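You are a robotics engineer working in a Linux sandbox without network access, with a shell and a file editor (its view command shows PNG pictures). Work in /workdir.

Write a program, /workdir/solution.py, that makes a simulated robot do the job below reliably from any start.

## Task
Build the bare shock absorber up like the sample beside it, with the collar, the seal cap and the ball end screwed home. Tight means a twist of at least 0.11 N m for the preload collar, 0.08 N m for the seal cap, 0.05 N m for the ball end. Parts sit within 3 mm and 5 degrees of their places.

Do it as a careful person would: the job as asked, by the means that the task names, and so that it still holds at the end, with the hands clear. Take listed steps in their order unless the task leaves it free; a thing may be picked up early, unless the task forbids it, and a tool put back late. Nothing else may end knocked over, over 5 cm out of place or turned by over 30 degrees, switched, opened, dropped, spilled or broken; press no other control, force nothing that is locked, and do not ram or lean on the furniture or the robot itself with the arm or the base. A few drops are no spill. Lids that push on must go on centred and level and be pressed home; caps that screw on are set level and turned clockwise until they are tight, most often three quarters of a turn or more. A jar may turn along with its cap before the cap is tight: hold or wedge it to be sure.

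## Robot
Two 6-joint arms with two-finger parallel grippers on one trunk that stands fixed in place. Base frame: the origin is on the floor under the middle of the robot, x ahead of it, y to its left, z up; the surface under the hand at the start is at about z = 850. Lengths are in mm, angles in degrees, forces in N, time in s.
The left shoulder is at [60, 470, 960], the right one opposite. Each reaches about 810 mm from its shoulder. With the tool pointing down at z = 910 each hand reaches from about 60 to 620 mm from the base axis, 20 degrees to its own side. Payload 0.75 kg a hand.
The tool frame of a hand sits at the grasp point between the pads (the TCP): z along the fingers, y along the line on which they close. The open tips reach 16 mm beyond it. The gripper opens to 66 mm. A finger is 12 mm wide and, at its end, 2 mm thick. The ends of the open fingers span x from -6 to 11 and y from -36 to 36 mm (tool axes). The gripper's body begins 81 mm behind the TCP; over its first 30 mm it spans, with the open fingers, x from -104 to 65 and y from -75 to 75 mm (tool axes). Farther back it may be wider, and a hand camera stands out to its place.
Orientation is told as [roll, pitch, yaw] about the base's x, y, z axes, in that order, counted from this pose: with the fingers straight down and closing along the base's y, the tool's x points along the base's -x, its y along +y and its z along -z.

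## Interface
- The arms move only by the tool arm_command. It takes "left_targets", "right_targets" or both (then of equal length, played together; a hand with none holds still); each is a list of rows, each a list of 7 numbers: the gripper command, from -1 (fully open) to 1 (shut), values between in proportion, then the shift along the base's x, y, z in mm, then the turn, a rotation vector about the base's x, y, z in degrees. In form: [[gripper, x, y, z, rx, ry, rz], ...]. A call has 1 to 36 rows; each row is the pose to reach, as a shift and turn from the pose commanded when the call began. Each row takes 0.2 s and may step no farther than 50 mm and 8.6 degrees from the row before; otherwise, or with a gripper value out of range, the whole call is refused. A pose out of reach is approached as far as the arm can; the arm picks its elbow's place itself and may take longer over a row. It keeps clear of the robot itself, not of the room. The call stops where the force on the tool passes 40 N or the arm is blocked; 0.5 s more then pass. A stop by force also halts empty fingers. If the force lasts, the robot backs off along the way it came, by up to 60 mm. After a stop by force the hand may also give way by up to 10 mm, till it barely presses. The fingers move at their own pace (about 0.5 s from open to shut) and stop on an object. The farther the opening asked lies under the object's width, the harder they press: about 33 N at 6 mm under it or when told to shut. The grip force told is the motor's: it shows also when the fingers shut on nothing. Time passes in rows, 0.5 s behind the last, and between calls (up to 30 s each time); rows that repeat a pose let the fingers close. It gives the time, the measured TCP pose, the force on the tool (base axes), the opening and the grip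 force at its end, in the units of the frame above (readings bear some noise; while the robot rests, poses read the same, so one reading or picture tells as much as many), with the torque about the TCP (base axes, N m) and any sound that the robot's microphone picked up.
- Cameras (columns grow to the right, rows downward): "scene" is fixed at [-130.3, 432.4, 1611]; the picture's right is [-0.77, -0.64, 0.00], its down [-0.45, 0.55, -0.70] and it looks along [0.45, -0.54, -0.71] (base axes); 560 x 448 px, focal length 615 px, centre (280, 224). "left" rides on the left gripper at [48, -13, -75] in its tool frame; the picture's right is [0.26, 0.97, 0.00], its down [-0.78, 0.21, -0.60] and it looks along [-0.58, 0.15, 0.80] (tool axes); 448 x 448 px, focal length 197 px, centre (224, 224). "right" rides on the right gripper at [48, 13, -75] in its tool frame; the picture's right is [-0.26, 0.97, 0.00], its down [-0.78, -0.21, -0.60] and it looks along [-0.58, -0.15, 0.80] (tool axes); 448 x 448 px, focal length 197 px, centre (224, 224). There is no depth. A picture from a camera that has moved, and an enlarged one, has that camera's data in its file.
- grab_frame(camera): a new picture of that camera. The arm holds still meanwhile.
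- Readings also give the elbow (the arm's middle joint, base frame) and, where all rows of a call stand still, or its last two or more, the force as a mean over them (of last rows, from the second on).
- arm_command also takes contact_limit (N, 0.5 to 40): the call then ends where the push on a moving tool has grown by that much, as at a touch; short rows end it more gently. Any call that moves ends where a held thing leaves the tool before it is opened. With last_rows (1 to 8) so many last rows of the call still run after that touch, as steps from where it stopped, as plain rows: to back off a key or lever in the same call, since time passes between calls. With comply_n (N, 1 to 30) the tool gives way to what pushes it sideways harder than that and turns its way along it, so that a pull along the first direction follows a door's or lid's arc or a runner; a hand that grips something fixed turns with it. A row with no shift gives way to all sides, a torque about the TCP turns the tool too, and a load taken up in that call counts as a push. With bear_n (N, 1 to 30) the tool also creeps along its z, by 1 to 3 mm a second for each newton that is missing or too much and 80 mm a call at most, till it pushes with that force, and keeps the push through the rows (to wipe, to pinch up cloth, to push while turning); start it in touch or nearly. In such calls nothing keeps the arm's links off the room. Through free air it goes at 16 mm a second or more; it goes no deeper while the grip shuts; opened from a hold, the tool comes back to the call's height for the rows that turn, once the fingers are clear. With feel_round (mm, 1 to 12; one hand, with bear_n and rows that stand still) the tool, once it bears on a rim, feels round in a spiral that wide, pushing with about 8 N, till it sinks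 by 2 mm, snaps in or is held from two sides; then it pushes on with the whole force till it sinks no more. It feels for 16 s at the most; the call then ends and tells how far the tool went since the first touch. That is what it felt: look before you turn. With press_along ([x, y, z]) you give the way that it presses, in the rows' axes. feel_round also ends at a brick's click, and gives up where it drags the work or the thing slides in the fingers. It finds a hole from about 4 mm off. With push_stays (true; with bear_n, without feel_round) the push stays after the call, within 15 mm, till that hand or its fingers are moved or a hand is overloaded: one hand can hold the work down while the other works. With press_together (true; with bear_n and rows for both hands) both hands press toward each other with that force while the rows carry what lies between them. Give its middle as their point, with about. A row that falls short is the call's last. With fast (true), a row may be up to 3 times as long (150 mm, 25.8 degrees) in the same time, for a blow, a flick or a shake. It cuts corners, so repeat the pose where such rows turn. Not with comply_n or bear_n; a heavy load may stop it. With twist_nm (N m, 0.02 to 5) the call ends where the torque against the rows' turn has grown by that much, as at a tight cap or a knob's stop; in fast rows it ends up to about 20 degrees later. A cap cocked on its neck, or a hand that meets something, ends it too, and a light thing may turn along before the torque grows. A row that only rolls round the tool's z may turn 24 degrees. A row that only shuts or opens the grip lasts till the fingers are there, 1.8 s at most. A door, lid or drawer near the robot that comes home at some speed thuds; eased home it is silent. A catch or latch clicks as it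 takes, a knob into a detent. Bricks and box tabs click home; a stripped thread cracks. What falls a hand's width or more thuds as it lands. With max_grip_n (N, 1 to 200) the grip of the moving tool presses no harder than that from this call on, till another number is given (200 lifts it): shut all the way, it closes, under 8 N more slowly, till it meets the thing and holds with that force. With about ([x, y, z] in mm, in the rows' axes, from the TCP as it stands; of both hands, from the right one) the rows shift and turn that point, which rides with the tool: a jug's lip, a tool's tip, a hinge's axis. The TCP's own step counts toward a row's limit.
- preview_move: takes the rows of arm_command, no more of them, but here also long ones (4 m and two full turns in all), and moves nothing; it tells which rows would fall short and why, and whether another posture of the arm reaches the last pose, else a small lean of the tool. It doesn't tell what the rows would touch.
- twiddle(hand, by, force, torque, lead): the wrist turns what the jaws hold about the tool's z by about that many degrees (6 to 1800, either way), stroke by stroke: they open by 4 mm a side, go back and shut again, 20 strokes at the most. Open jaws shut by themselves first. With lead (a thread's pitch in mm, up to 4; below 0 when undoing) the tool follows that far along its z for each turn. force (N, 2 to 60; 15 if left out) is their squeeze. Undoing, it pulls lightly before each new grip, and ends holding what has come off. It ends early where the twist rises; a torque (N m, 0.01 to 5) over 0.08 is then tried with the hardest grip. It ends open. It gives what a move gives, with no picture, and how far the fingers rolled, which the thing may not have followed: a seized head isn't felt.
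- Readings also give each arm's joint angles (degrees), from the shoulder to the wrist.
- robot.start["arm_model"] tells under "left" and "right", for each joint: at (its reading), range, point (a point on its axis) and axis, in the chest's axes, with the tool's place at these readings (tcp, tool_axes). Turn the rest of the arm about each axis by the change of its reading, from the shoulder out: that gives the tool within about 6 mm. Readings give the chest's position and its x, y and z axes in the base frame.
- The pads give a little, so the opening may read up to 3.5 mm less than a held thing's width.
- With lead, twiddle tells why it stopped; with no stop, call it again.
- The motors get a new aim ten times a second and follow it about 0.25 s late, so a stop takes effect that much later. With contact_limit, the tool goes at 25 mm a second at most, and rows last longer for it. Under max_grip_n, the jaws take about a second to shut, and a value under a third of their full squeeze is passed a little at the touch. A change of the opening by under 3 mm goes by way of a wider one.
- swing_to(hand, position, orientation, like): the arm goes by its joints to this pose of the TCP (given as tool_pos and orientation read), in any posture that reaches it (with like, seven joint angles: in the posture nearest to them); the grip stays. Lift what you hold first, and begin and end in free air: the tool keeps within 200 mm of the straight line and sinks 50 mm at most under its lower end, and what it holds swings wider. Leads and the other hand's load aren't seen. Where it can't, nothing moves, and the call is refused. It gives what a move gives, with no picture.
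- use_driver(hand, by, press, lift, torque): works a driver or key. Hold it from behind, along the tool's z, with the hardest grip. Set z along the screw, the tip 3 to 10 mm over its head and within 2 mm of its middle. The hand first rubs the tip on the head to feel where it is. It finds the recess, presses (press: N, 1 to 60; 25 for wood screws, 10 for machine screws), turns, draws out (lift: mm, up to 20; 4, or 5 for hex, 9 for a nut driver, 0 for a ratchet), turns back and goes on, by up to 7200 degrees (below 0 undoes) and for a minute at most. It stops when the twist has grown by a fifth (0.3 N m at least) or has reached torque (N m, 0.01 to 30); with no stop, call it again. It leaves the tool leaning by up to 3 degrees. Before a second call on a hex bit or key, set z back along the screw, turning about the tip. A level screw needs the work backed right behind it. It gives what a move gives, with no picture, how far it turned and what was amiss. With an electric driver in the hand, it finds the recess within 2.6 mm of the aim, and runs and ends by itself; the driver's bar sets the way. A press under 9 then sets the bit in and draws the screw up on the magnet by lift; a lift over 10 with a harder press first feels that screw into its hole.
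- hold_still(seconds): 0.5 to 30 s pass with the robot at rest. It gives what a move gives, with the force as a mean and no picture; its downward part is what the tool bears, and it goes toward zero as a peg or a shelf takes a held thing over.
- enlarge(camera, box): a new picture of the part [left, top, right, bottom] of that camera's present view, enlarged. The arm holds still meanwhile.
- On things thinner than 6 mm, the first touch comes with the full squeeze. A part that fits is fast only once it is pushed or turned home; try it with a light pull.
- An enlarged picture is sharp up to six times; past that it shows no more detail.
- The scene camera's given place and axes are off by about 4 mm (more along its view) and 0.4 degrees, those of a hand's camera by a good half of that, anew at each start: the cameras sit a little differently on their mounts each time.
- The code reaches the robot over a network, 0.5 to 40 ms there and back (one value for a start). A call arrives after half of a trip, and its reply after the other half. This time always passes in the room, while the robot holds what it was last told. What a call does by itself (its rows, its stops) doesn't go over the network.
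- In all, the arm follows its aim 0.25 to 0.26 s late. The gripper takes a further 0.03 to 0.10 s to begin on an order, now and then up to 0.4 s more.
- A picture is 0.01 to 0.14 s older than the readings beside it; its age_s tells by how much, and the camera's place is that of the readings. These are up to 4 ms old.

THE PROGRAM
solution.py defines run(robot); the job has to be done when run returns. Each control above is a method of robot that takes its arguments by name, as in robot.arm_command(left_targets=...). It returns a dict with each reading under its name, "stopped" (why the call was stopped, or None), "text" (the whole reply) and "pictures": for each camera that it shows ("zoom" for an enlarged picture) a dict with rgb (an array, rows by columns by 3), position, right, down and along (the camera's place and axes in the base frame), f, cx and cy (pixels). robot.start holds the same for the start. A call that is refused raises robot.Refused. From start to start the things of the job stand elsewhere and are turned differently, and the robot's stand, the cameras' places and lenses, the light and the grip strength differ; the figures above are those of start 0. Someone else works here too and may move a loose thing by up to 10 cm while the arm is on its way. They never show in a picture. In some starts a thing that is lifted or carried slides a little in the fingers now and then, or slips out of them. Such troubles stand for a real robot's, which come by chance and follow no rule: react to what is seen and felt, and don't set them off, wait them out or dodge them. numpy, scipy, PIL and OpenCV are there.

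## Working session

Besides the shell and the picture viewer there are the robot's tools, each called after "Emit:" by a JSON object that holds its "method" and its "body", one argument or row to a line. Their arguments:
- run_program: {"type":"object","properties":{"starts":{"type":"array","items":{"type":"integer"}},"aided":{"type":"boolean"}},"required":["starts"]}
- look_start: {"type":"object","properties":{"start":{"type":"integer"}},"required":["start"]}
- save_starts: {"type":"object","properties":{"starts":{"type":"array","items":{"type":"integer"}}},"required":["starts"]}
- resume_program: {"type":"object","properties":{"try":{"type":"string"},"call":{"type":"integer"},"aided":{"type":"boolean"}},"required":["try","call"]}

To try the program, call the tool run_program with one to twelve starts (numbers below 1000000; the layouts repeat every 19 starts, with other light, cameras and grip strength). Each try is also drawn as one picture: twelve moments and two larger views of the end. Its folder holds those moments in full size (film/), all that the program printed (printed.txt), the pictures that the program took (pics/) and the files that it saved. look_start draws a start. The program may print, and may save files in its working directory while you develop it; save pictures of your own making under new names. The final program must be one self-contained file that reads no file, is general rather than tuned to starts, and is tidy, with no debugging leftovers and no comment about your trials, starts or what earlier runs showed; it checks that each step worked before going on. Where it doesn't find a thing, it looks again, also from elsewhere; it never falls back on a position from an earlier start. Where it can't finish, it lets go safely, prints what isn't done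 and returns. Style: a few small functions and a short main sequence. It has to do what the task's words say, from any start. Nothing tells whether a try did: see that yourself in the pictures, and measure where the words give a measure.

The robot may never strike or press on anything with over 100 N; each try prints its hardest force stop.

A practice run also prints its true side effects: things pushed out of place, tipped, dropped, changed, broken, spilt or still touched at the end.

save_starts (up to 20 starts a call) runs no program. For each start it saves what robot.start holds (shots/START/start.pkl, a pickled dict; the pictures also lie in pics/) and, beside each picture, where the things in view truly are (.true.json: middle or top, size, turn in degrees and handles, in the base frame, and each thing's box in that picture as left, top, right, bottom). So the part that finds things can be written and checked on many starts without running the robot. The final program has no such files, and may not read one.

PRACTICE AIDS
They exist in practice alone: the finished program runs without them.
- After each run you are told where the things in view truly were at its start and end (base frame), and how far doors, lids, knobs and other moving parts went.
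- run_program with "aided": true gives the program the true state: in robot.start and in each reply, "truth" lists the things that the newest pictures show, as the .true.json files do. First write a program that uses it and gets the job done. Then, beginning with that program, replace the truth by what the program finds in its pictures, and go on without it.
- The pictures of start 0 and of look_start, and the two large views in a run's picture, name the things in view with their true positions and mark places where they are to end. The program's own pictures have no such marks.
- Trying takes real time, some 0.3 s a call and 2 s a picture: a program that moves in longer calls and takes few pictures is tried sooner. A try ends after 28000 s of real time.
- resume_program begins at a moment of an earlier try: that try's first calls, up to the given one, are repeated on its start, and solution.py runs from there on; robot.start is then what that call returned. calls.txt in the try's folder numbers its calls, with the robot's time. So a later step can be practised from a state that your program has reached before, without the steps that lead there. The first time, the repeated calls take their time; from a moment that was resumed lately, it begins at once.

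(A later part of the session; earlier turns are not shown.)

Emit:
{"method": "run_program", "body": {
  "starts": [211,309,215,399,400,402,403,407,408,410,412,417],
  "aided": true
}}

```text
start 211: the program ran to its end; ended at 827 s after 642 calls; force stops 0; side effects: none; picture: runs/026_start211/film.png
truly, at the start (base frame, mm): bump stop middle [258.0, -80.0, 855.0], turned 163.0 degrees; spacer ring middle [257.0, 258.0, 854.0], turned 47.0 degrees; shock spring middle [430.0, 164.0, 882.0], turned -54.0 degrees; spring cup middle [347.0, 25.0, 856.0], turned -132.0 degrees; preload collar middle [346.0, -62.0, 854.0], turned -23.0 degrees; seal cap middle [350.0, 365.0, 856.0], turned 43.0 degrees; ball end middle [227.0, -26.0, 864.0], turned -144.0 degrees; steering wheel middle [516.0, 306.0, 1002.0], turned to 0.0 degrees (shut 0.0, open 35.0); steering trim knob middle [557.0, 318.0, 1043.0], turned to -0.0 degrees (shut -90.0, open 90.0); transmitter power switch middle [557.0, 367.0, 1042.0], slid to 0.0 (shut 0.0, open 8.0); yellow-ringed spare front wheel middle [510.0, 200.0, 867.0], turned -90.0 degrees; radio transmitter middle [560.0, 332.0, 966.0], turned -90.0 degrees; truing lever middle [576.0, 53.0, 1005.0], turned to -0.0 degrees (shut 0.0, open 28.0); sanding block middle [540.0, -165.0, 865.0], turned 0.0 degrees; truer arbor middle [583.0, 30.0, 920.0], turned to -0.0 degrees (shut 0.0, open 360.0); tyre truer middle [600.0, 30.0, 910.0], turned -90.0 degrees
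truly, at the end (base frame, mm): bump stop middle [325.0, 130.0, 947.0], turned 85.0 degrees; spacer ring middle [325.0, 130.0, 897.0], turned -24.0 degrees; shock spring middle [325.0, 129.0, 933.0], turned 37.0 degrees; spring cup middle [325.0, 130.0, 968.0], turned -126.0 degrees; preload collar middle [325.0, 130.0, 888.0], turned -14.0 degrees; seal cap middle [325.0, 130.0, 936.0], turned 27.0 degrees; ball end middle [325.0, 130.0, 988.0], turned 130.0 degrees; transmitter power switch middle [557.0, 367.0, 1042.0], slid to 0.0 (shut 0.0, open 8.0); steering wheel middle [516.0, 306.0, 1002.0], turned to 0.0 degrees (shut 0.0, open 35.0); steering trim knob middle [557.0, 318.0, 1043.0], turned to -0.0 degrees (shut -90.0, open 90.0); radio transmitter middle [560.0, 332.0, 966.0], turned -90.0 degrees
truly, parts that move: steering wheel turns from 0 (shut) to 35 (open) degrees: 0 at the start, 0 to 0 on the way, 0 at the end; steering trim knob turns from -90 (shut) to 90 (open) degrees: -0 at the start, -0 to -0 on the way, -0 at the end; transmitter power switch slides from 0 (shut) to 8 (open) mm: 0 at the start, 0 to 0 on the way, 0 at the end; truing lever turns from 0 (shut) to 28 (open) degrees: -0 at the start, -0 to -0 on the way, -0 at the end; truer arbor turns from 0 (shut) to 360 (open) degrees: -0 at the start, -0 to -0 on the way, -0 at the end; truer switch slides from 0 (shut) to 12 (open) mm: 0 at the start, 0 to 0 on the way, 0 at the end; throttle trigger turns from 0 (shut) to 24 (open) degrees: -0 at the start, -0 to -0 on the way, -0 at the end
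The preload collar is screwed home with 0.22 N m.
The seal cap is screwed home with 0.20 N m.
The ball end is screwed home with 0.15 N m.
The shock absorber is built.

start 309: the program ran to its end; ended at 1465 s after 1055 calls; force stops 0; side effects: none; picture: runs/026_start309/film.png
truly, at the start (base frame, mm): bump stop middle [370.0, 137.0, 855.0], turned 58.0 degrees; spacer ring middle [515.0, 176.0, 854.0], turned -62.0 degrees; shock spring middle [461.0, -78.0, 882.0], turned -45.0 degrees; spring cup middle [358.0, 342.0, 856.0], turned 78.0 degrees; preload collar middle [553.0, 18.0, 854.0], turned 127.0 degrees; seal cap middle [505.0, 222.0, 856.0], turned -178.0 degrees; ball end middle [349.0, 15.0, 864.0], turned -39.0 degrees; steering wheel middle [616.0, 206.0, 1002.0], turned to 0.0 degrees (shut 0.0, open 35.0); steering trim knob middle [657.0, 218.0, 1043.0], turned to -0.0 degrees (shut -90.0, open 90.0); transmitter power switch middle [657.0, 267.0, 1042.0], slid to 0.0 (shut 0.0, open 8.0); radio transmitter middle [660.0, 232.0, 966.0], turned -90.0 degrees; yellow-ringed spare front wheel middle [610.0, 100.0, 867.0], turned -90.0 degrees; truing lever middle [675.0, -47.0, 1005.0], turned to -0.0 degrees (shut 0.0, open 28.0)
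truly, at the end (base frame, mm): bump stop middle [425.0, 30.0, 947.0], turned 63.0 degrees; spacer ring middle [425.0, 30.0, 897.0], turned 13.0 degrees; shock spring middle [425.0, 30.0, 933.0], turned -38.0 degrees; spring cup middle [425.0, 30.0, 968.0], turned 44.0 degrees; preload collar middle [425.0, 30.0, 888.0], turned 178.0 degrees; seal cap middle [425.0, 30.0, 936.0], turned 83.0 degrees; ball end middle [425.0, 30.0, 988.0], turned -159.0 degrees
truly, parts that move: steering wheel turns from 0 (shut) to 35 (open) degrees: 0 at the start, 0 to 0 on the way, 0 at the end; steering trim knob turns from -90 (shut) to 90 (open) degrees: -0 at the start, -0 to -0 on the way, -0 at the end; transmitter power switch slides from 0 (shut) to 8 (open) mm: 0 at the start, 0 to 0 on the way, 0 at the end; truing lever turns from 0 (shut) to 28 (open) degrees: -0 at the start, -0 to -0 on the way, -0 at the end; truer switch slides from 0 (shut) to 12 (open) mm: 0 at the start, 0 to 0 on the way, 0 at the end; truer arbor turns from 0 (shut) to 360 (open) degrees: -0 at the start, -0 to -0 on the way, -0 at the end; throttle trigger turns from 0 (shut) to 24 (open) degrees: -0 at the start, -0 to -0 on the way, -0 at the end; pack C connector turns from 0 (shut) to 40 (open) degrees: -0 at the start, -0 to -0 on the way, -0 at the end
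The preload collar is screwed home with 0.28 N m.
Trying again: the spacer ring does not show under the hand.
Trying again: the seal cap does not go down.
Trying again: the seal cap does not go down.
Trying again: the seal cap has tilted between the fingers.
The seal cap is screwed home with 0.19 N m.
Trying again: the bump stop does not go down.
The ball end is screwed home with 0.15 N m.
The shock absorber is built.

start 215: the program ran to its end; ended at 1150 s after 871 calls; force stops 0; side effects: none; picture: runs/026_start215/film.png
truly, at the start (base frame, mm): bump stop middle [436.0, 125.0, 855.0], turned -42.0 degrees; spacer ring middle [373.0, 342.0, 854.0], turned 124.0 degrees; shock spring middle [423.0, -44.0, 882.0], turned 5.0 degrees; spring cup middle [429.0, 381.0, 856.0], turned 45.0 degrees; preload collar middle [314.0, 42.0, 854.0], turned 111.0 degrees; seal cap middle [446.0, 70.0, 856.0], turned 50.0 degrees; ball end middle [250.0, 98.0, 864.0], turned -26.0 degrees; steering wheel middle [516.0, 306.0, 1002.0], turned to 0.0 degrees (shut 0.0, open 35.0); steering trim knob middle [557.0, 318.0, 1043.0], turned to -0.0 degrees (shut -90.0, open 90.0); transmitter power switch middle [557.0, 367.0, 1042.0], slid to 0.0 (shut 0.0, open 8.0); yellow-ringed spare front wheel middle [510.0, 200.0, 867.0], turned -90.0 degrees; radio transmitter middle [560.0, 332.0, 966.0], turned -90.0 degrees; truing lever middle [576.0, 53.0, 1005.0], turned to -0.0 degrees (shut 0.0, open 28.0); sanding block middle [540.0, -165.0, 865.0], turned 0.0 degrees; truer arbor middle [583.0, 30.0, 920.0], turned to -0.0 degrees (shut 0.0, open 360.0); tyre truer middle [600.0, 30.0, 910.0], turned -90.0 degrees
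truly, at the end (base frame, mm): bump stop middle [325.0, 130.0, 947.0], turned 49.0 degrees; spacer ring middle [325.0, 130.0, 897.0], turned 20.0 degrees; shock spring middle [325.0, 130.0, 933.0], turned 154.0 degrees; spring cup middle [325.0, 130.0, 968.0], turned 154.0 degrees; preload collar middle [325.0, 130.0, 888.0], turned 131.0 degrees; seal cap middle [325.0, 130.0, 936.0], turned -180.0 degrees; ball end middle [325.0, 130.0, 988.0], turned -84.0 degrees; transmitter power switch middle [557.0, 367.0, 1042.0], slid to 0.0 (shut 0.0, open 8.0); steering wheel middle [516.0, 306.0, 1002.0], turned to 0.0 degrees (shut 0.0, open 35.0); steering trim knob middle [557.0, 318.0, 1043.0], turned to -0.0 degrees (shut -90.0, open 90.0); radio transmitter middle [560.0, 332.0, 966.0], turned -90.0 degrees; red charging lead middle [573.0, 535.0, 853.0]
truly, parts that move: steering wheel turns from 0 (shut) to 35 (open) degrees: 0 at the start, 0 to 0 on the way, 0 at the end; steering trim knob turns from -90 (shut) to 90 (open) degrees: -0 at the start, -0 to -0 on the way, -0 at the end; transmitter power switch slides from 0 (shut) to 8 (open) mm: 0 at the start, 0 to 0 on the way, 0 at the end; truing lever turns from 0 (shut) to 28 (open) degrees: -0 at the start, -0 to -0 on the way, -0 at the end; truer arbor turns from 0 (shut) to 360 (open) degrees: -0 at the start, -0 to -0 on the way, -0 at the end; truer switch slides from 0 (shut) to 12 (open) mm: 0 at the start, 0 to 0 on the way, 0 at the end; throttle trigger turns from 0 (shut) to 24 (open) degrees: -0 at the start, -0 to -0 on the way, -0 at the end
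The preload collar is screwed home with 0.22 N m.
The seal cap is screwed home with 0.19 N m.
The ball end is screwed home with 0.14 N m.
The shock absorber is built.

start 399: the program ran to its end; ended at 826 s after 618 calls; force stops 0; side effects: none; picture: runs/026_start399/film.png
truly, at the start (base frame, mm): bump stop middle [318.0, 212.0, 855.0], turned -156.0 degrees; spacer ring middle [440.0, -34.0, 854.0], turned -117.0 degrees; shock spring middle [343.0, -64.0, 882.0], turned 111.0 degrees; spring cup middle [265.0, 91.0, 856.0], turned 45.0 degrees; preload collar middle [334.0, -165.0, 854.0], turned -164.0 degrees; seal cap middle [371.0, 226.0, 856.0], turned -62.0 degrees; ball end middle [236.0, 40.0, 864.0], turned -93.0 degrees; steering wheel middle [516.0, 206.0, 1002.0], turned to 0.0 degrees (shut 0.0, open 35.0); truing lever middle [576.0, -47.0, 1005.0], turned to -0.0 degrees (shut 0.0, open 28.0); steering trim knob middle [557.0, 218.0, 1043.0], turned to -0.0 degrees (shut -90.0, open 90.0); transmitter power switch middle [557.0, 267.0, 1042.0], slid to 0.0 (shut 0.0, open 8.0); truer switch middle [544.0, 4.0, 890.0], slid to 0.0 (shut 0.0, open 12.0); yellow-ringed spare front wheel middle [510.0, 100.0, 867.0], turned -90.0 degrees; radio transmitter middle [560.0, 232.0, 966.0], turned -90.0 degrees; truer arbor middle [583.0, -70.0, 920.0], turned to -0.0 degrees (shut 0.0, open 360.0); tyre truer middle [600.0, -70.0, 910.0], turned -90.0 degrees
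truly, at the end (base frame, mm): bump stop middle [325.0, 30.0, 947.0], turned -177.0 degrees; spacer ring middle [325.0, 30.0, 897.0], turned 22.0 degrees; shock spring middle [325.0, 31.0, 933.0], turned 120.0 degrees; spring cup middle [325.0, 30.0, 968.0], turned 133.0 degrees; preload collar middle [325.0, 30.0, 888.0], turned -153.0 degrees; seal cap middle [325.0, 30.0, 936.0], turned -52.0 degrees; ball end middle [325.0, 30.0, 988.0], turned -110.0 degrees; transmitter power switch middle [557.0, 267.0, 1042.0], slid to 0.0 (shut 0.0, open 8.0); steering wheel middle [516.0, 206.0, 1002.0], turned to 0.0 degrees (shut 0.0, open 35.0); steering trim knob middle [557.0, 218.0, 1043.0], turned to -0.0 degrees (shut -90.0, open 90.0); red charging lead middle [573.0, 435.0, 853.0]; radio transmitter middle [560.0, 232.0, 966.0], turned -90.0 degrees; black charging lead middle [576.0, 442.0, 854.0]; sanding block middle [540.0, -265.0, 865.0], turned 0.0 degrees
truly, parts that move: steering wheel turns from 0 (shut) to 35 (open) degrees: 0 at the start, 0 to 0 on the way, 0 at the end; truing lever turns from 0 (shut) to 28 (open) degrees: -0 at the start, -0 to -0 on the way, -0 at the end; steering trim knob turns from -90 (shut) to 90 (open) degrees: -0 at the start, -0 to -0 on the way, -0 at the end; transmitter power switch slides from 0 (shut) to 8 (open) mm: 0 at the start, 0 to 0 on the way, 0 at the end; truer switch slides from 0 (shut) to 12 (open) mm: 0 at the start, 0 to 0 on the way, 0 at the end; truer arbor turns from 0 (shut) to 360 (open) degrees: -0 at the start, -0 to -0 on the way, -0 at the end; throttle trigger turns from 0 (shut) to 24 (open) degrees: -0 at the start, -0 to -0 on the way, -0 at the end
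The preload collar is screwed home with 0.28 N m.
The seal cap is screwed home with 0.18 N m.
The ball end is screwed home with 0.15 N m.
The shock absorber is built.

start 400: the program ran to its end; ended at 794 s after 640 calls; force stops 0; side effects: none; picture: runs/026_start400/film.png
truly, at the start (base frame, mm): bump stop middle [261.0, -11.0, 855.0], turned 86.0 degrees; spacer ring middle [408.0, 206.0, 854.0], turned -52.0 degrees; shock spring middle [387.0, 80.0, 882.0], turned -138.0 degrees; spring cup middle [405.0, 414.0, 856.0], turned 103.0 degrees; preload collar middle [446.0, 13.0, 854.0], turned 142.0 degrees; seal cap middle [266.0, 276.0, 856.0], turned -91.0 degrees; ball end middle [311.0, 53.0, 864.0], turned -110.0 degrees; steering wheel middle [516.0, 306.0, 1002.0], turned to 0.0 degrees (shut 0.0, open 35.0); steering trim knob middle [557.0, 318.0, 1043.0], turned to -0.0 degrees (shut -90.0, open 90.0); transmitter power switch middle [557.0, 367.0, 1042.0], slid to 0.0 (shut 0.0, open 8.0); truing lever middle [576.0, 53.0, 1005.0], turned to -0.0 degrees (shut 0.0, open 28.0); yellow-ringed spare front wheel middle [510.0, 200.0, 867.0], turned -90.0 degrees; radio transmitter middle [560.0, 332.0, 966.0], turned -90.0 degrees; sanding block middle [540.0, -165.0, 865.0], turned 0.0 degrees; truer arbor middle [583.0, 30.0, 920.0], turned to -0.0 degrees (shut 0.0, open 360.0); tyre truer middle [600.0, 30.0, 910.0], turned -90.0 degrees
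truly, at the end (base frame, mm): bump stop middle [325.0, 130.0, 947.0], turned 106.0 degrees; spacer ring middle [325.0, 130.0, 897.0], turned -43.0 degrees; shock spring middle [325.0, 130.0, 933.0], turned -110.0 degrees; spring cup middle [325.0, 130.0, 968.0], turned 141.0 degrees; preload collar middle [325.0, 130.0, 888.0], turned -73.0 degrees; seal cap middle [325.0, 130.0, 936.0], turned -166.0 degrees; ball end middle [325.0, 130.0, 988.0], turned -143.0 degrees; transmitter power switch middle [557.0, 367.0, 1042.0], slid to 0.0 (shut 0.0, open 8.0); steering wheel middle [516.0, 306.0, 1002.0], turned to 0.0 degrees (shut 0.0, open 35.0); steering trim knob middle [557.0, 318.0, 1043.0], turned to -0.0 degrees (shut -90.0, open 90.0); radio transmitter middle [560.0, 332.0, 966.0], turned -90.0 degrees
truly, parts that move: steering wheel turns from 0 (shut) to 35 (open) degrees: 0 at the start, 0 to 0 on the way, 0 at the end; steering trim knob turns from -90 (shut) to 90 (open) degrees: -0 at the start, -0 to -0 on the way, -0 at the end; transmitter power switch slides from 0 (shut) to 8 (open) mm: 0 at the start, 0 to 0 on the way, 0 at the end; truing lever turns from 0 (shut) to 28 (open) degrees: -0 at the start, -0 to -0 on the way, -0 at the end; truer arbor turns from 0 (shut) to 360 (open) degrees: -0 at the start, -0 to -0 on the way, -0 at the end; truer switch slides from 0 (shut) to 12 (open) mm: 0 at the start, 0 to 0 on the way, 0 at the end
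The preload collar is screwed home with 0.26 N m.
The seal cap is screwed home with 0.16 N m.
The ball end is screwed home with 0.11 N m.
The shock absorber is built.

start 402: the program ran to its end; ended at 850 s after 658 calls; force stops 0; side effects: none; picture: runs/026_start402/film.png
truly, at the start (base frame, mm): bump stop middle [292.0, -98.0, 855.0], turned 8.0 degrees; spacer ring middle [373.0, 449.0, 854.0], turned -94.0 degrees; shock spring middle [250.0, 54.0, 882.0], turned 121.0 degrees; spring cup middle [299.0, 343.0, 856.0], turned -17.0 degrees; preload collar middle [400.0, 158.0, 854.0], turned -31.0 degrees; seal cap middle [381.0, 309.0, 856.0], turned 131.0 degrees; ball end middle [409.0, -56.0, 864.0], turned -71.0 degrees; steering wheel middle [516.0, 306.0, 1002.0], turned to 0.0 degrees (shut 0.0, open 35.0); steering trim knob middle [557.0, 318.0, 1043.0], turned to -0.0 degrees (shut -90.0, open 90.0); transmitter power switch middle [557.0, 367.0, 1042.0], slid to 0.0 (shut 0.0, open 8.0); yellow-ringed spare front wheel middle [510.0, 200.0, 867.0], turned -90.0 degrees; truing lever middle [576.0, 53.0, 1005.0], turned to -0.0 degrees (shut 0.0, open 28.0); radio transmitter middle [560.0, 332.0, 966.0], turned -90.0 degrees; truer switch middle [544.0, 104.0, 890.0], slid to 0.0 (shut 0.0, open 12.0); truer arbor middle [583.0, 30.0, 920.0], turned to -0.0 degrees (shut 0.0, open 360.0); sanding block middle [540.0, -165.0, 865.0], turned 0.0 degrees
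truly, at the end (base frame, mm): bump stop middle [325.0, 130.0, 947.0], turned 35.0 degrees; spacer ring middle [325.0, 130.0, 897.0], turned -53.0 degrees; shock spring middle [326.0, 130.0, 933.0], turned 136.0 degrees; spring cup middle [325.0, 130.0, 968.0], turned -42.0 degrees; preload collar middle [325.0, 130.0, 888.0], turned 99.0 degrees; seal cap middle [325.0, 130.0, 936.0], turned -109.0 degrees; ball end middle [325.0, 130.0, 988.0], turned -49.0 degrees; transmitter power switch middle [557.0, 367.0, 1042.0], slid to 0.0 (shut 0.0, open 8.0); steering wheel middle [516.0, 306.0, 1002.0], turned to 0.0 degrees (shut 0.0, open 35.0); steering trim knob middle [557.0, 318.0, 1043.0], turned to -0.0 degrees (shut -90.0, open 90.0); radio transmitter middle [560.0, 332.0, 966.0], turned -90.0 degrees
truly, parts that move: steering wheel turns from 0 (shut) to 35 (open) degrees: 0 at the start, 0 to 0 on the way, 0 at the end; steering trim knob turns from -90 (shut) to 90 (open) degrees: -0 at the start, -0 to -0 on the way, -0 at the end; transmitter power switch slides from 0 (shut) to 8 (open) mm: 0 at the start, 0 to 0 on the way, 0 at the end; truing lever turns from 0 (shut) to 28 (open) degrees: -0 at the start, -0 to -0 on the way, -0 at the end; truer switch slides from 0 (shut) to 12 (open) mm: 0 at the start, 0 to 0 on the way, 0 at the end; truer arbor turns from 0 (shut) to 360 (open) degrees: -0 at the start, -0 to -0 on the way, -0 at the end; throttle trigger turns from 0 (shut) to 24 (open) degrees: -0 at the start, -0 to -0 on the way, -0 at the end; pack D connector turns from 0 (shut) to 40 (open) degrees: -0 at the start, -0 to -0 on the way, -0 at the end
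The preload collar is screwed home with 0.25 N m.
The seal cap is screwed home with 0.16 N m.
Trying again: the bump stop has tilted between the fingers.
The ball end is screwed home with 0.18 N m.
The shock absorber is built.

start 403: the program ran to its end; ended at 849 s after 641 calls; force stops 0; side effects: none; picture: runs/026_start403/film.png
truly, at the start (base frame, mm): bump stop middle [404.0, 86.0, 855.0], turned -111.0 degrees; spacer ring middle [320.0, 29.0, 854.0], turned -171.0 degrees; shock spring middle [308.0, -33.0, 882.0], turned 98.0 degrees; spring cup middle [409.0, 239.0, 856.0], turned 109.0 degrees; preload collar middle [454.0, 24.0, 854.0], turned 99.0 degrees; seal cap middle [453.0, 115.0, 856.0], turned -36.0 degrees; ball end middle [345.0, -75.0, 864.0], turned -67.0 degrees; steering wheel middle [516.0, 306.0, 1002.0], turned to 0.0 degrees (shut 0.0, open 35.0); steering trim knob middle [557.0, 318.0, 1043.0], turned to -0.0 degrees (shut -90.0, open 90.0); truing lever middle [576.0, 53.0, 1005.0], turned to -0.0 degrees (shut 0.0, open 28.0); transmitter power switch middle [557.0, 367.0, 1042.0], slid to 0.0 (shut 0.0, open 8.0); yellow-ringed spare front wheel middle [510.0, 200.0, 867.0], turned -90.0 degrees; radio transmitter middle [560.0, 332.0, 966.0], turned -90.0 degrees; truer switch middle [544.0, 104.0, 890.0], slid to 0.0 (shut 0.0, open 12.0); truer arbor middle [583.0, 30.0, 920.0], turned to -0.0 degrees (shut 0.0, open 360.0); sanding block middle [540.0, -165.0, 865.0], turned 0.0 degrees
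truly, at the end (base frame, mm): bump stop middle [325.0, 130.0, 947.0], turned -89.0 degrees; spacer ring middle [325.0, 130.0, 897.0], turned -147.0 degrees; shock spring middle [325.0, 130.0, 933.0], turned 105.0 degrees; spring cup middle [325.0, 130.0, 968.0], turned 176.0 degrees; preload collar middle [325.0, 130.0, 888.0], turned -144.0 degrees; seal cap middle [325.0, 130.0, 936.0], turned 73.0 degrees; ball end middle [325.0, 130.0, 988.0], turned -7.0 degrees; transmitter power switch middle [557.0, 367.0, 1042.0], slid to 0.0 (shut 0.0, open 8.0); steering wheel middle [516.0, 306.0, 1002.0], turned to 0.0 degrees (shut 0.0, open 35.0); steering trim knob middle [557.0, 318.0, 1043.0], turned to -0.0 degrees (shut -90.0, open 90.0); radio transmitter middle [560.0, 332.0, 966.0], turned -90.0 degrees; charging lead plug middle [515.0, 627.0, 853.0], turned 0.0 degrees; red charging lead middle [573.0, 535.0, 853.0]; black charging lead middle [576.0, 542.0, 854.0]
truly, parts that move: steering wheel turns from 0 (shut) to 35 (open) degrees: 0 at the start, 0 to 0 on the way, 0 at the end; steering trim knob turns from -90 (shut) to 90 (open) degrees: -0 at the start, -0 to -0 on the way, -0 at the end; truing lever turns from 0 (shut) to 28 (open) degrees: -0 at the start, -0 to -0 on the way, -0 at the end; transmitter power switch slides from 0 (shut) to 8 (open) mm: 0 at the start, 0 to 0 on the way, 0 at the end; truer switch slides from 0 (shut) to 12 (open) mm: 0 at the start, 0 to 0 on the way, 0 at the end; truer arbor turns from 0 (shut) to 360 (open) degrees: -0 at the start, -0 to -0 on the way, -0 at the end
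Trying again: the preload collar does not show under the hand.
The preload collar is screwed home with 0.24 N m.
The seal cap is screwed home with 0.23 N m.
The ball end is screwed home with 0.15 N m.
The shock absorber is built.

start 407: the program ran to its end; ended at 937 s after 678 calls; force stops 0; side effects: none; picture: runs/026_start407/film.png
truly, at the start (base frame, mm): bump stop middle [233.0, 177.0, 855.0], turned 70.0 degrees; spacer ring middle [403.0, 104.0, 854.0], turned -141.0 degrees; shock spring middle [446.0, -188.0, 882.0], turned 165.0 degrees; spring cup middle [346.0, 236.0, 856.0], turned 5.0 degrees; preload collar middle [244.0, 79.0, 854.0], turned -172.0 degrees; seal cap middle [333.0, 335.0, 856.0], turned -9.0 degrees; ball end middle [300.0, 176.0, 864.0], turned -102.0 degrees; steering wheel middle [516.0, 206.0, 1002.0], turned to 0.0 degrees (shut 0.0, open 35.0); transmitter power switch middle [557.0, 267.0, 1042.0], slid to 0.0 (shut 0.0, open 8.0); steering trim knob middle [557.0, 218.0, 1043.0], turned to -0.0 degrees (shut -90.0, open 90.0); throttle trigger middle [560.0, 259.0, 951.0], turned to -0.0 degrees (shut 0.0, open 24.0); radio transmitter middle [560.0, 232.0, 966.0], turned -90.0 degrees; yellow-ringed spare front wheel middle [510.0, 100.0, 867.0], turned -90.0 degrees; red charging lead middle [573.0, 435.0, 853.0]; black charging lead middle [576.0, 442.0, 854.0]; truing lever middle [576.0, -47.0, 1005.0], turned to -0.0 degrees (shut 0.0, open 28.0)
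truly, at the end (base frame, mm): bump stop middle [325.0, 30.0, 947.0], turned 78.0 degrees; spacer ring middle [325.0, 30.0, 897.0], turned -135.0 degrees; shock spring middle [325.0, 30.0, 933.0], turned -90.0 degrees; spring cup middle [325.0, 30.0, 968.0], turned -27.0 degrees; preload collar middle [325.0, 30.0, 888.0], turned -121.0 degrees; seal cap middle [325.0, 30.0, 936.0], turned -39.0 degrees; ball end middle [325.0, 30.0, 988.0], turned -116.0 degrees; transmitter power switch middle [557.0, 267.0, 1042.0], slid to 0.0 (shut 0.0, open 8.0); steering wheel middle [516.0, 206.0, 1002.0], turned to 0.0 degrees (shut 0.0, open 35.0); steering trim knob middle [557.0, 218.0, 1043.0], turned to -0.0 degrees (shut -90.0, open 90.0); throttle trigger middle [560.0, 259.0, 951.0], turned to -0.0 degrees (shut 0.0, open 24.0); battery pack middle [506.0, 653.0, 869.0], turned -90.0 degrees; red charging lead middle [573.0, 435.0, 853.0]; radio transmitter middle [560.0, 232.0, 966.0], turned -90.0 degrees; black charging lead middle [576.0, 442.0, 854.0]; sanding block middle [540.0, -265.0, 865.0], turned 0.0 degrees
truly, parts that move: steering wheel turns from 0 (shut) to 35 (open) degrees: 0 at the start, 0 to 0 on the way, 0 at the end; transmitter power switch slides from 0 (shut) to 8 (open) mm: 0 at the start, 0 to 0 on the way, 0 at the end; steering trim knob turns from -90 (shut) to 90 (open) degrees: -0 at the start, -0 to -0 on the way, -0 at the end; throttle trigger turns from 0 (shut) to 24 (open) degrees: -0 at the start, -0 to -0 on the way, -0 at the end; truing lever turns from 0 (shut) to 28 (open) degrees: -0 at the start, -0 to -0 on the way, -0 at the end; truer arbor turns from 0 (shut) to 360 (open) degrees: -0 at the start, -0 to -0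 on the way, -0 at the end; truer switch slides from 0 (shut) to 12 (open) mm: 0 at the start, 0 to 0 on the way, 0 at the end
The preload collar is screwed home with 0.25 N m.
The seal cap is screwed home with 0.22 N m.
The ball end is screwed home with 0.18 N m.
The shock absorber is built.

start 408: the program ran to its end; ended at 858 s after 647 calls; force stops 0; side effects: none; picture: runs/026_start408/film.png
truly, at the start (base frame, mm): bump stop middle [397.0, 284.0, 855.0], turned -76.0 degrees; spacer ring middle [484.0, 315.0, 854.0], turned 92.0 degrees; shock spring middle [283.0, 75.0, 882.0], turned 12.0 degrees; spring cup middle [349.0, 255.0, 856.0], turned 106.0 degrees; preload collar middle [475.0, 200.0, 854.0], turned -85.0 degrees; seal cap middle [438.0, 96.0, 856.0], turned -163.0 degrees; ball end middle [296.0, 145.0, 864.0], turned 4.0 degrees; steering wheel middle [566.0, 256.0, 1002.0], turned to 0.0 degrees (shut 0.0, open 35.0); steering trim knob middle [607.0, 268.0, 1043.0], turned to -0.0 degrees (shut -90.0, open 90.0); radio transmitter middle [610.0, 282.0, 966.0], turned -90.0 degrees; yellow-ringed spare front wheel middle [560.0, 150.0, 867.0], turned -90.0 degrees
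truly, at the end (base frame, mm): bump stop middle [375.0, 80.0, 947.0], turned -138.0 degrees; spacer ring middle [375.0, 80.0, 897.0], turned -140.0 degrees; shock spring middle [375.0, 79.0, 933.0], turned 0.0 degrees; spring cup middle [375.0, 80.0, 968.0], turned -18.0 degrees; preload collar middle [375.0, 80.0, 888.0], turned -5.0 degrees; seal cap middle [375.0, 80.0, 936.0], turned -83.0 degrees; ball end middle [375.0, 80.0, 988.0], turned 33.0 degrees; steering wheel middle [566.0, 256.0, 1002.0], turned to 0.0 degrees (shut 0.0, open 35.0); steering trim knob middle [607.0, 268.0, 1043.0], turned to -0.0 degrees (shut -90.0, open 90.0)
truly, parts that move: steering wheel turns from 0 (shut) to 35 (open) degrees: 0 at the start, 0 to 0 on the way, 0 at the end; steering trim knob turns from -90 (shut) to 90 (open) degrees: -0 at the start, -0 to -0 on the way, -0 at the end; truing lever turns from 0 (shut) to 28 (open) degrees: -0 at the start, -0 to -0 on the way, -0 at the end; truer switch slides from 0 (shut) to 12 (open) mm: 0 at the start, 0 to 0 on the way, 0 at the end; truer arbor turns from 0 (shut) to 360 (open) degrees: -0 at the start, -0 to -0 on the way, -0 at the end; charger start key slides from 0 (shut) to 2 (open) mm: -0 at the start, -0 to -0 on the way, -0 at the end
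The preload collar is screwed home with 0.39 N m.
The seal cap is screwed home with 0.24 N m.
Trying again: the bump stop has tilted between the fingers.
Trying again: the bump stop has tilted between the fingers.
The ball end is screwed home with 0.11 N m.
The shock absorber is built.

start 410: the program ran to its end; ended at 933 s after 698 calls; force stops 0; side effects: none; picture: runs/026_start410/film.png
truly, at the start (base frame, mm): bump stop middle [303.0, 253.0, 855.0], turned 172.0 degrees; spacer ring middle [251.0, 158.0, 854.0], turned 179.0 degrees; shock spring middle [362.0, -180.0, 882.0], turned 79.0 degrees; spring cup middle [299.0, 329.0, 856.0], turned 99.0 degrees; preload collar middle [407.0, -21.0, 854.0], turned 8.0 degrees; seal cap middle [401.0, 125.0, 856.0], turned -112.0 degrees; ball end middle [241.0, 25.0, 864.0], turned -127.0 degrees; steering wheel middle [516.0, 206.0, 1002.0], turned to 0.0 degrees (shut 0.0, open 35.0); steering trim knob middle [557.0, 218.0, 1043.0], turned to -0.0 degrees (shut -90.0, open 90.0); transmitter power switch middle [557.0, 267.0, 1042.0], slid to 0.0 (shut 0.0, open 8.0); radio transmitter middle [560.0, 232.0, 966.0], turned -90.0 degrees; truing lever middle [575.0, -47.0, 1005.0], turned to -0.0 degrees (shut 0.0, open 28.0); yellow-ringed spare front wheel middle [510.0, 100.0, 867.0], turned -90.0 degrees; truer switch middle [544.0, 4.0, 890.0], slid to 0.0 (shut 0.0, open 12.0); truer arbor middle [583.0, -70.0, 920.0], turned to -0.0 degrees (shut 0.0, open 360.0); tyre truer middle [600.0, -70.0, 910.0], turned -90.0 degrees
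truly, at the end (base frame, mm): bump stop middle [325.0, 30.0, 947.0], turned 155.0 degrees; spacer ring middle [325.0, 30.0, 897.0], turned -92.0 degrees; shock spring middle [325.0, 29.0, 933.0], turned -163.0 degrees; spring cup middle [325.0, 29.0, 968.0], turned 64.0 degrees; preload collar middle [325.0, 30.0, 888.0], turned 127.0 degrees; seal cap middle [325.0, 30.0, 936.0], turned -37.0 degrees; ball end middle [325.0, 30.0, 988.0], turned 102.0 degrees; transmitter power switch middle [557.0, 267.0, 1042.0], slid to 0.0 (shut 0.0, open 8.0); steering wheel middle [516.0, 206.0, 1002.0], turned to 0.0 degrees (shut 0.0, open 35.0); steering trim knob middle [557.0, 218.0, 1043.0], turned to -0.0 degrees (shut -90.0, open 90.0); battery pack middle [507.0, 653.0, 869.0], turned -90.0 degrees; radio transmitter middle [560.0, 232.0, 966.0], turned -90.0 degrees; red charging lead middle [573.0, 435.0, 853.0]; black charging lead middle [576.0, 442.0, 854.0]; sanding block middle [540.0, -265.0, 865.0], turned 0.0 degrees
truly, parts that move: steering wheel turns from 0 (shut) to 35 (open) degrees: 0 at the start, 0 to 0 on the way, 0 at the end; steering trim knob turns from -90 (shut) to 90 (open) degrees: -0 at the start, -0 to -0 on the way, -0 at the end; transmitter power switch slides from 0 (shut) to 8 (open) mm: 0 at the start, 0 to 0 on the way, 0 at the end; truing lever turns from 0 (shut) to 28 (open) degrees: -0 at the start, -0 to -0 on the way, -0 at the end; truer switch slides from 0 (shut) to 12 (open) mm: 0 at the start, 0 to 0 on the way, 0 at the end; truer arbor turns from 0 (shut) to 360 (open) degrees: -0 at the start, -0 to -0 on the way, -0 at the end; throttle trigger turns from 0 (shut) to 24 (open) degrees: -0 at the start, -0 to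 -0 on the way, -0 at the end
The preload collar is screwed home with 0.33 N m.
The seal cap is screwed home with 0.16 N m.
The ball end is screwed home with 0.10 N m.
The shock absorber is built.

start 412: the program ran to its end; ended at 891 s after 647 calls; force stops 0; side effects: none; picture: runs/026_start412/film.png
truly, at the start (base frame, mm): bump stop middle [344.0, 183.0, 855.0], turned -78.0 degrees; spacer ring middle [551.0, 25.0, 854.0], turned -159.0 degrees; shock spring middle [414.0, -116.0, 882.0], turned 151.0 degrees; spring cup middle [420.0, 421.0, 856.0], turned 11.0 degrees; preload collar middle [545.0, 120.0, 854.0], turned 49.0 degrees; seal cap middle [390.0, 299.0, 856.0], turned -150.0 degrees; ball end middle [341.0, 143.0, 864.0], turned 174.0 degrees; steering wheel middle [616.0, 306.0, 1002.0], turned to 0.0 degrees (shut 0.0, open 35.0); steering trim knob middle [657.0, 318.0, 1043.0], turned to -0.0 degrees (shut -90.0, open 90.0); transmitter power switch middle [657.0, 367.0, 1042.0], slid to 0.0 (shut 0.0, open 8.0); radio transmitter middle [660.0, 332.0, 966.0], turned -90.0 degrees; yellow-ringed spare front wheel middle [610.0, 200.0, 867.0], turned -90.0 degrees; truing lever middle [676.0, 53.0, 1005.0], turned to -0.0 degrees (shut 0.0, open 28.0); truer switch middle [644.0, 104.0, 890.0], slid to 0.0 (shut 0.0, open 12.0)
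truly, at the end (base frame, mm): bump stop middle [425.0, 130.0, 947.0], turned -4.0 degrees; spacer ring middle [425.0, 130.0, 897.0], turned -41.0 degrees; shock spring middle [425.0, 129.0, 933.0], turned 170.0 degrees; spring cup middle [425.0, 129.0, 968.0], turned -21.0 degrees; preload collar middle [425.0, 130.0, 888.0], turned 172.0 degrees; seal cap middle [425.0, 130.0, 936.0], turned -56.0 degrees; ball end middle [425.0, 130.0, 988.0], turned 119.0 degrees; steering wheel middle [616.0, 306.0, 1002.0], turned to 0.0 degrees (shut 0.0, open 35.0); transmitter power switch middle [657.0, 367.0, 1042.0], slid to 0.0 (shut 0.0, open 8.0); steering trim knob middle [657.0, 318.0, 1043.0], turned to -0.0 degrees (shut -90.0, open 90.0)
truly, parts that move: steering wheel turns from 0 (shut) to 35 (open) degrees: 0 at the start, 0 to 0 on the way, 0 at the end; steering trim knob turns from -90 (shut) to 90 (open) degrees: -0 at the start, -0 to -0 on the way, -0 at the end; transmitter power switch slides from 0 (shut) to 8 (open) mm: 0 at the start, 0 to 0 on the way, 0 at the end; truing lever turns from 0 (shut) to 28 (open) degrees: -0 at the start, -0 to -0 on the way, -0 at the end; truer switch slides from 0 (shut) to 12 (open) mm: 0 at the start, 0 to 0 on the way, 0 at the end; truer arbor turns from 0 (shut) to 360 (open) degrees: -0 at the start, -0 to -0 on the way, -0 at the end; throttle trigger turns from 0 (shut) to 24 (open) degrees: -0 at the start, -0 to -0 on the way, -0 at the end; pack C connector turns from 0 (shut) to 40 (open) degrees: -0 at the start, -0 to -0 on the way, -0 at the end
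The preload collar is screwed home with 0.26 N m.
Trying again: the spacer ring does not show under the hand.
The seal cap is screwed home with 0.23 N m.
The ball end is screwed home with 0.11 N m.
The shock absorber is built.

start 417: the program ran to its end; ended at 920 s after 681 calls; force stops 0; side effects: none; picture: runs/026_start417/film.png
truly, at the start (base frame, mm): bump stop middle [459.0, 240.0, 855.0], turned -88.0 degrees; spacer ring middle [310.0, 289.0, 854.0], turned -135.0 degrees; shock spring middle [428.0, -94.0, 882.0], turned -179.0 degrees; spring cup middle [501.0, 126.0, 856.0], turned 90.0 degrees; preload collar middle [480.0, -56.0, 854.0], turned -84.0 degrees; seal cap middle [349.0, 350.0, 856.0], turned 126.0 degrees; ball end middle [330.0, 28.0, 864.0], turned 68.0 degrees; steering wheel middle [566.0, 306.0, 1002.0], turned to 0.0 degrees (shut 0.0, open 35.0); steering trim knob middle [607.0, 318.0, 1043.0], turned to -0.0 degrees (shut -90.0, open 90.0); yellow-ringed spare front wheel middle [560.0, 200.0, 867.0], turned -90.0 degrees; truing lever middle [626.0, 53.0, 1005.0], turned to -0.0 degrees (shut 0.0, open 28.0); transmitter power switch middle [607.0, 367.0, 1042.0], slid to 0.0 (shut 0.0, open 8.0); truer switch middle [594.0, 104.0, 890.0], slid to 0.0 (shut 0.0, open 12.0); radio transmitter middle [610.0, 332.0, 966.0], turned -90.0 degrees; truer arbor middle [633.0, 30.0, 920.0], turned to -0.0 degrees (shut 0.0, open 360.0); sanding block middle [590.0, -165.0, 865.0], turned 0.0 degrees
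truly, at the end (base frame, mm): bump stop middle [375.0, 130.0, 947.0], turned -5.0 degrees; spacer ring middle [375.0, 130.0, 897.0], turned 174.0 degrees; shock spring middle [375.0, 129.0, 933.0], turned -137.0 degrees; spring cup middle [375.0, 130.0, 968.0], turned -173.0 degrees; preload collar middle [375.0, 130.0, 888.0], turned 160.0 degrees; seal cap middle [375.0, 130.0, 936.0], turned 96.0 degrees; ball end middle [375.0, 130.0, 988.0], turned -20.0 degrees; transmitter power switch middle [607.0, 367.0, 1042.0], slid to 0.0 (shut 0.0, open 8.0); steering wheel middle [566.0, 306.0, 1002.0], turned to 0.0 degrees (shut 0.0, open 35.0); steering trim knob middle [607.0, 318.0, 1043.0], turned to -0.0 degrees (shut -90.0, open 90.0); radio transmitter middle [610.0, 332.0, 966.0], turned -90.0 degrees
truly, parts that move: steering wheel turns from 0 (shut) to 35 (open) degrees: 0 at the start, 0 to 0 on the way, 0 at the end; steering trim knob turns from -90 (shut) to 90 (open) degrees: -0 at the start, -0 to -0 on the way, -0 at the end; truing lever turns from 0 (shut) to 28 (open) degrees: -0 at the start, -0 to -0 on the way, -0 at the end; transmitter power switch slides from 0 (shut) to 8 (open) mm: 0 at the start, 0 to 0 on the way, 0 at the end; truer switch slides from 0 (shut) to 12 (open) mm: 0 at the start, 0 to 0 on the way, 0 at the end; truer arbor turns from 0 (shut) to 360 (open) degrees: -0 at the start, -0 to -0 on the way, -0 at the end; throttle trigger turns from 0 (shut) to 24 (open) degrees: -0 at the start, -0 to -0 on the way, -0 at the end
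The preload collar is screwed home with 0.30 N m.
The seal cap is screwed home with 0.21 N m.
The ball end is screwed home with 0.14 N m.
The shock absorber is built.
```

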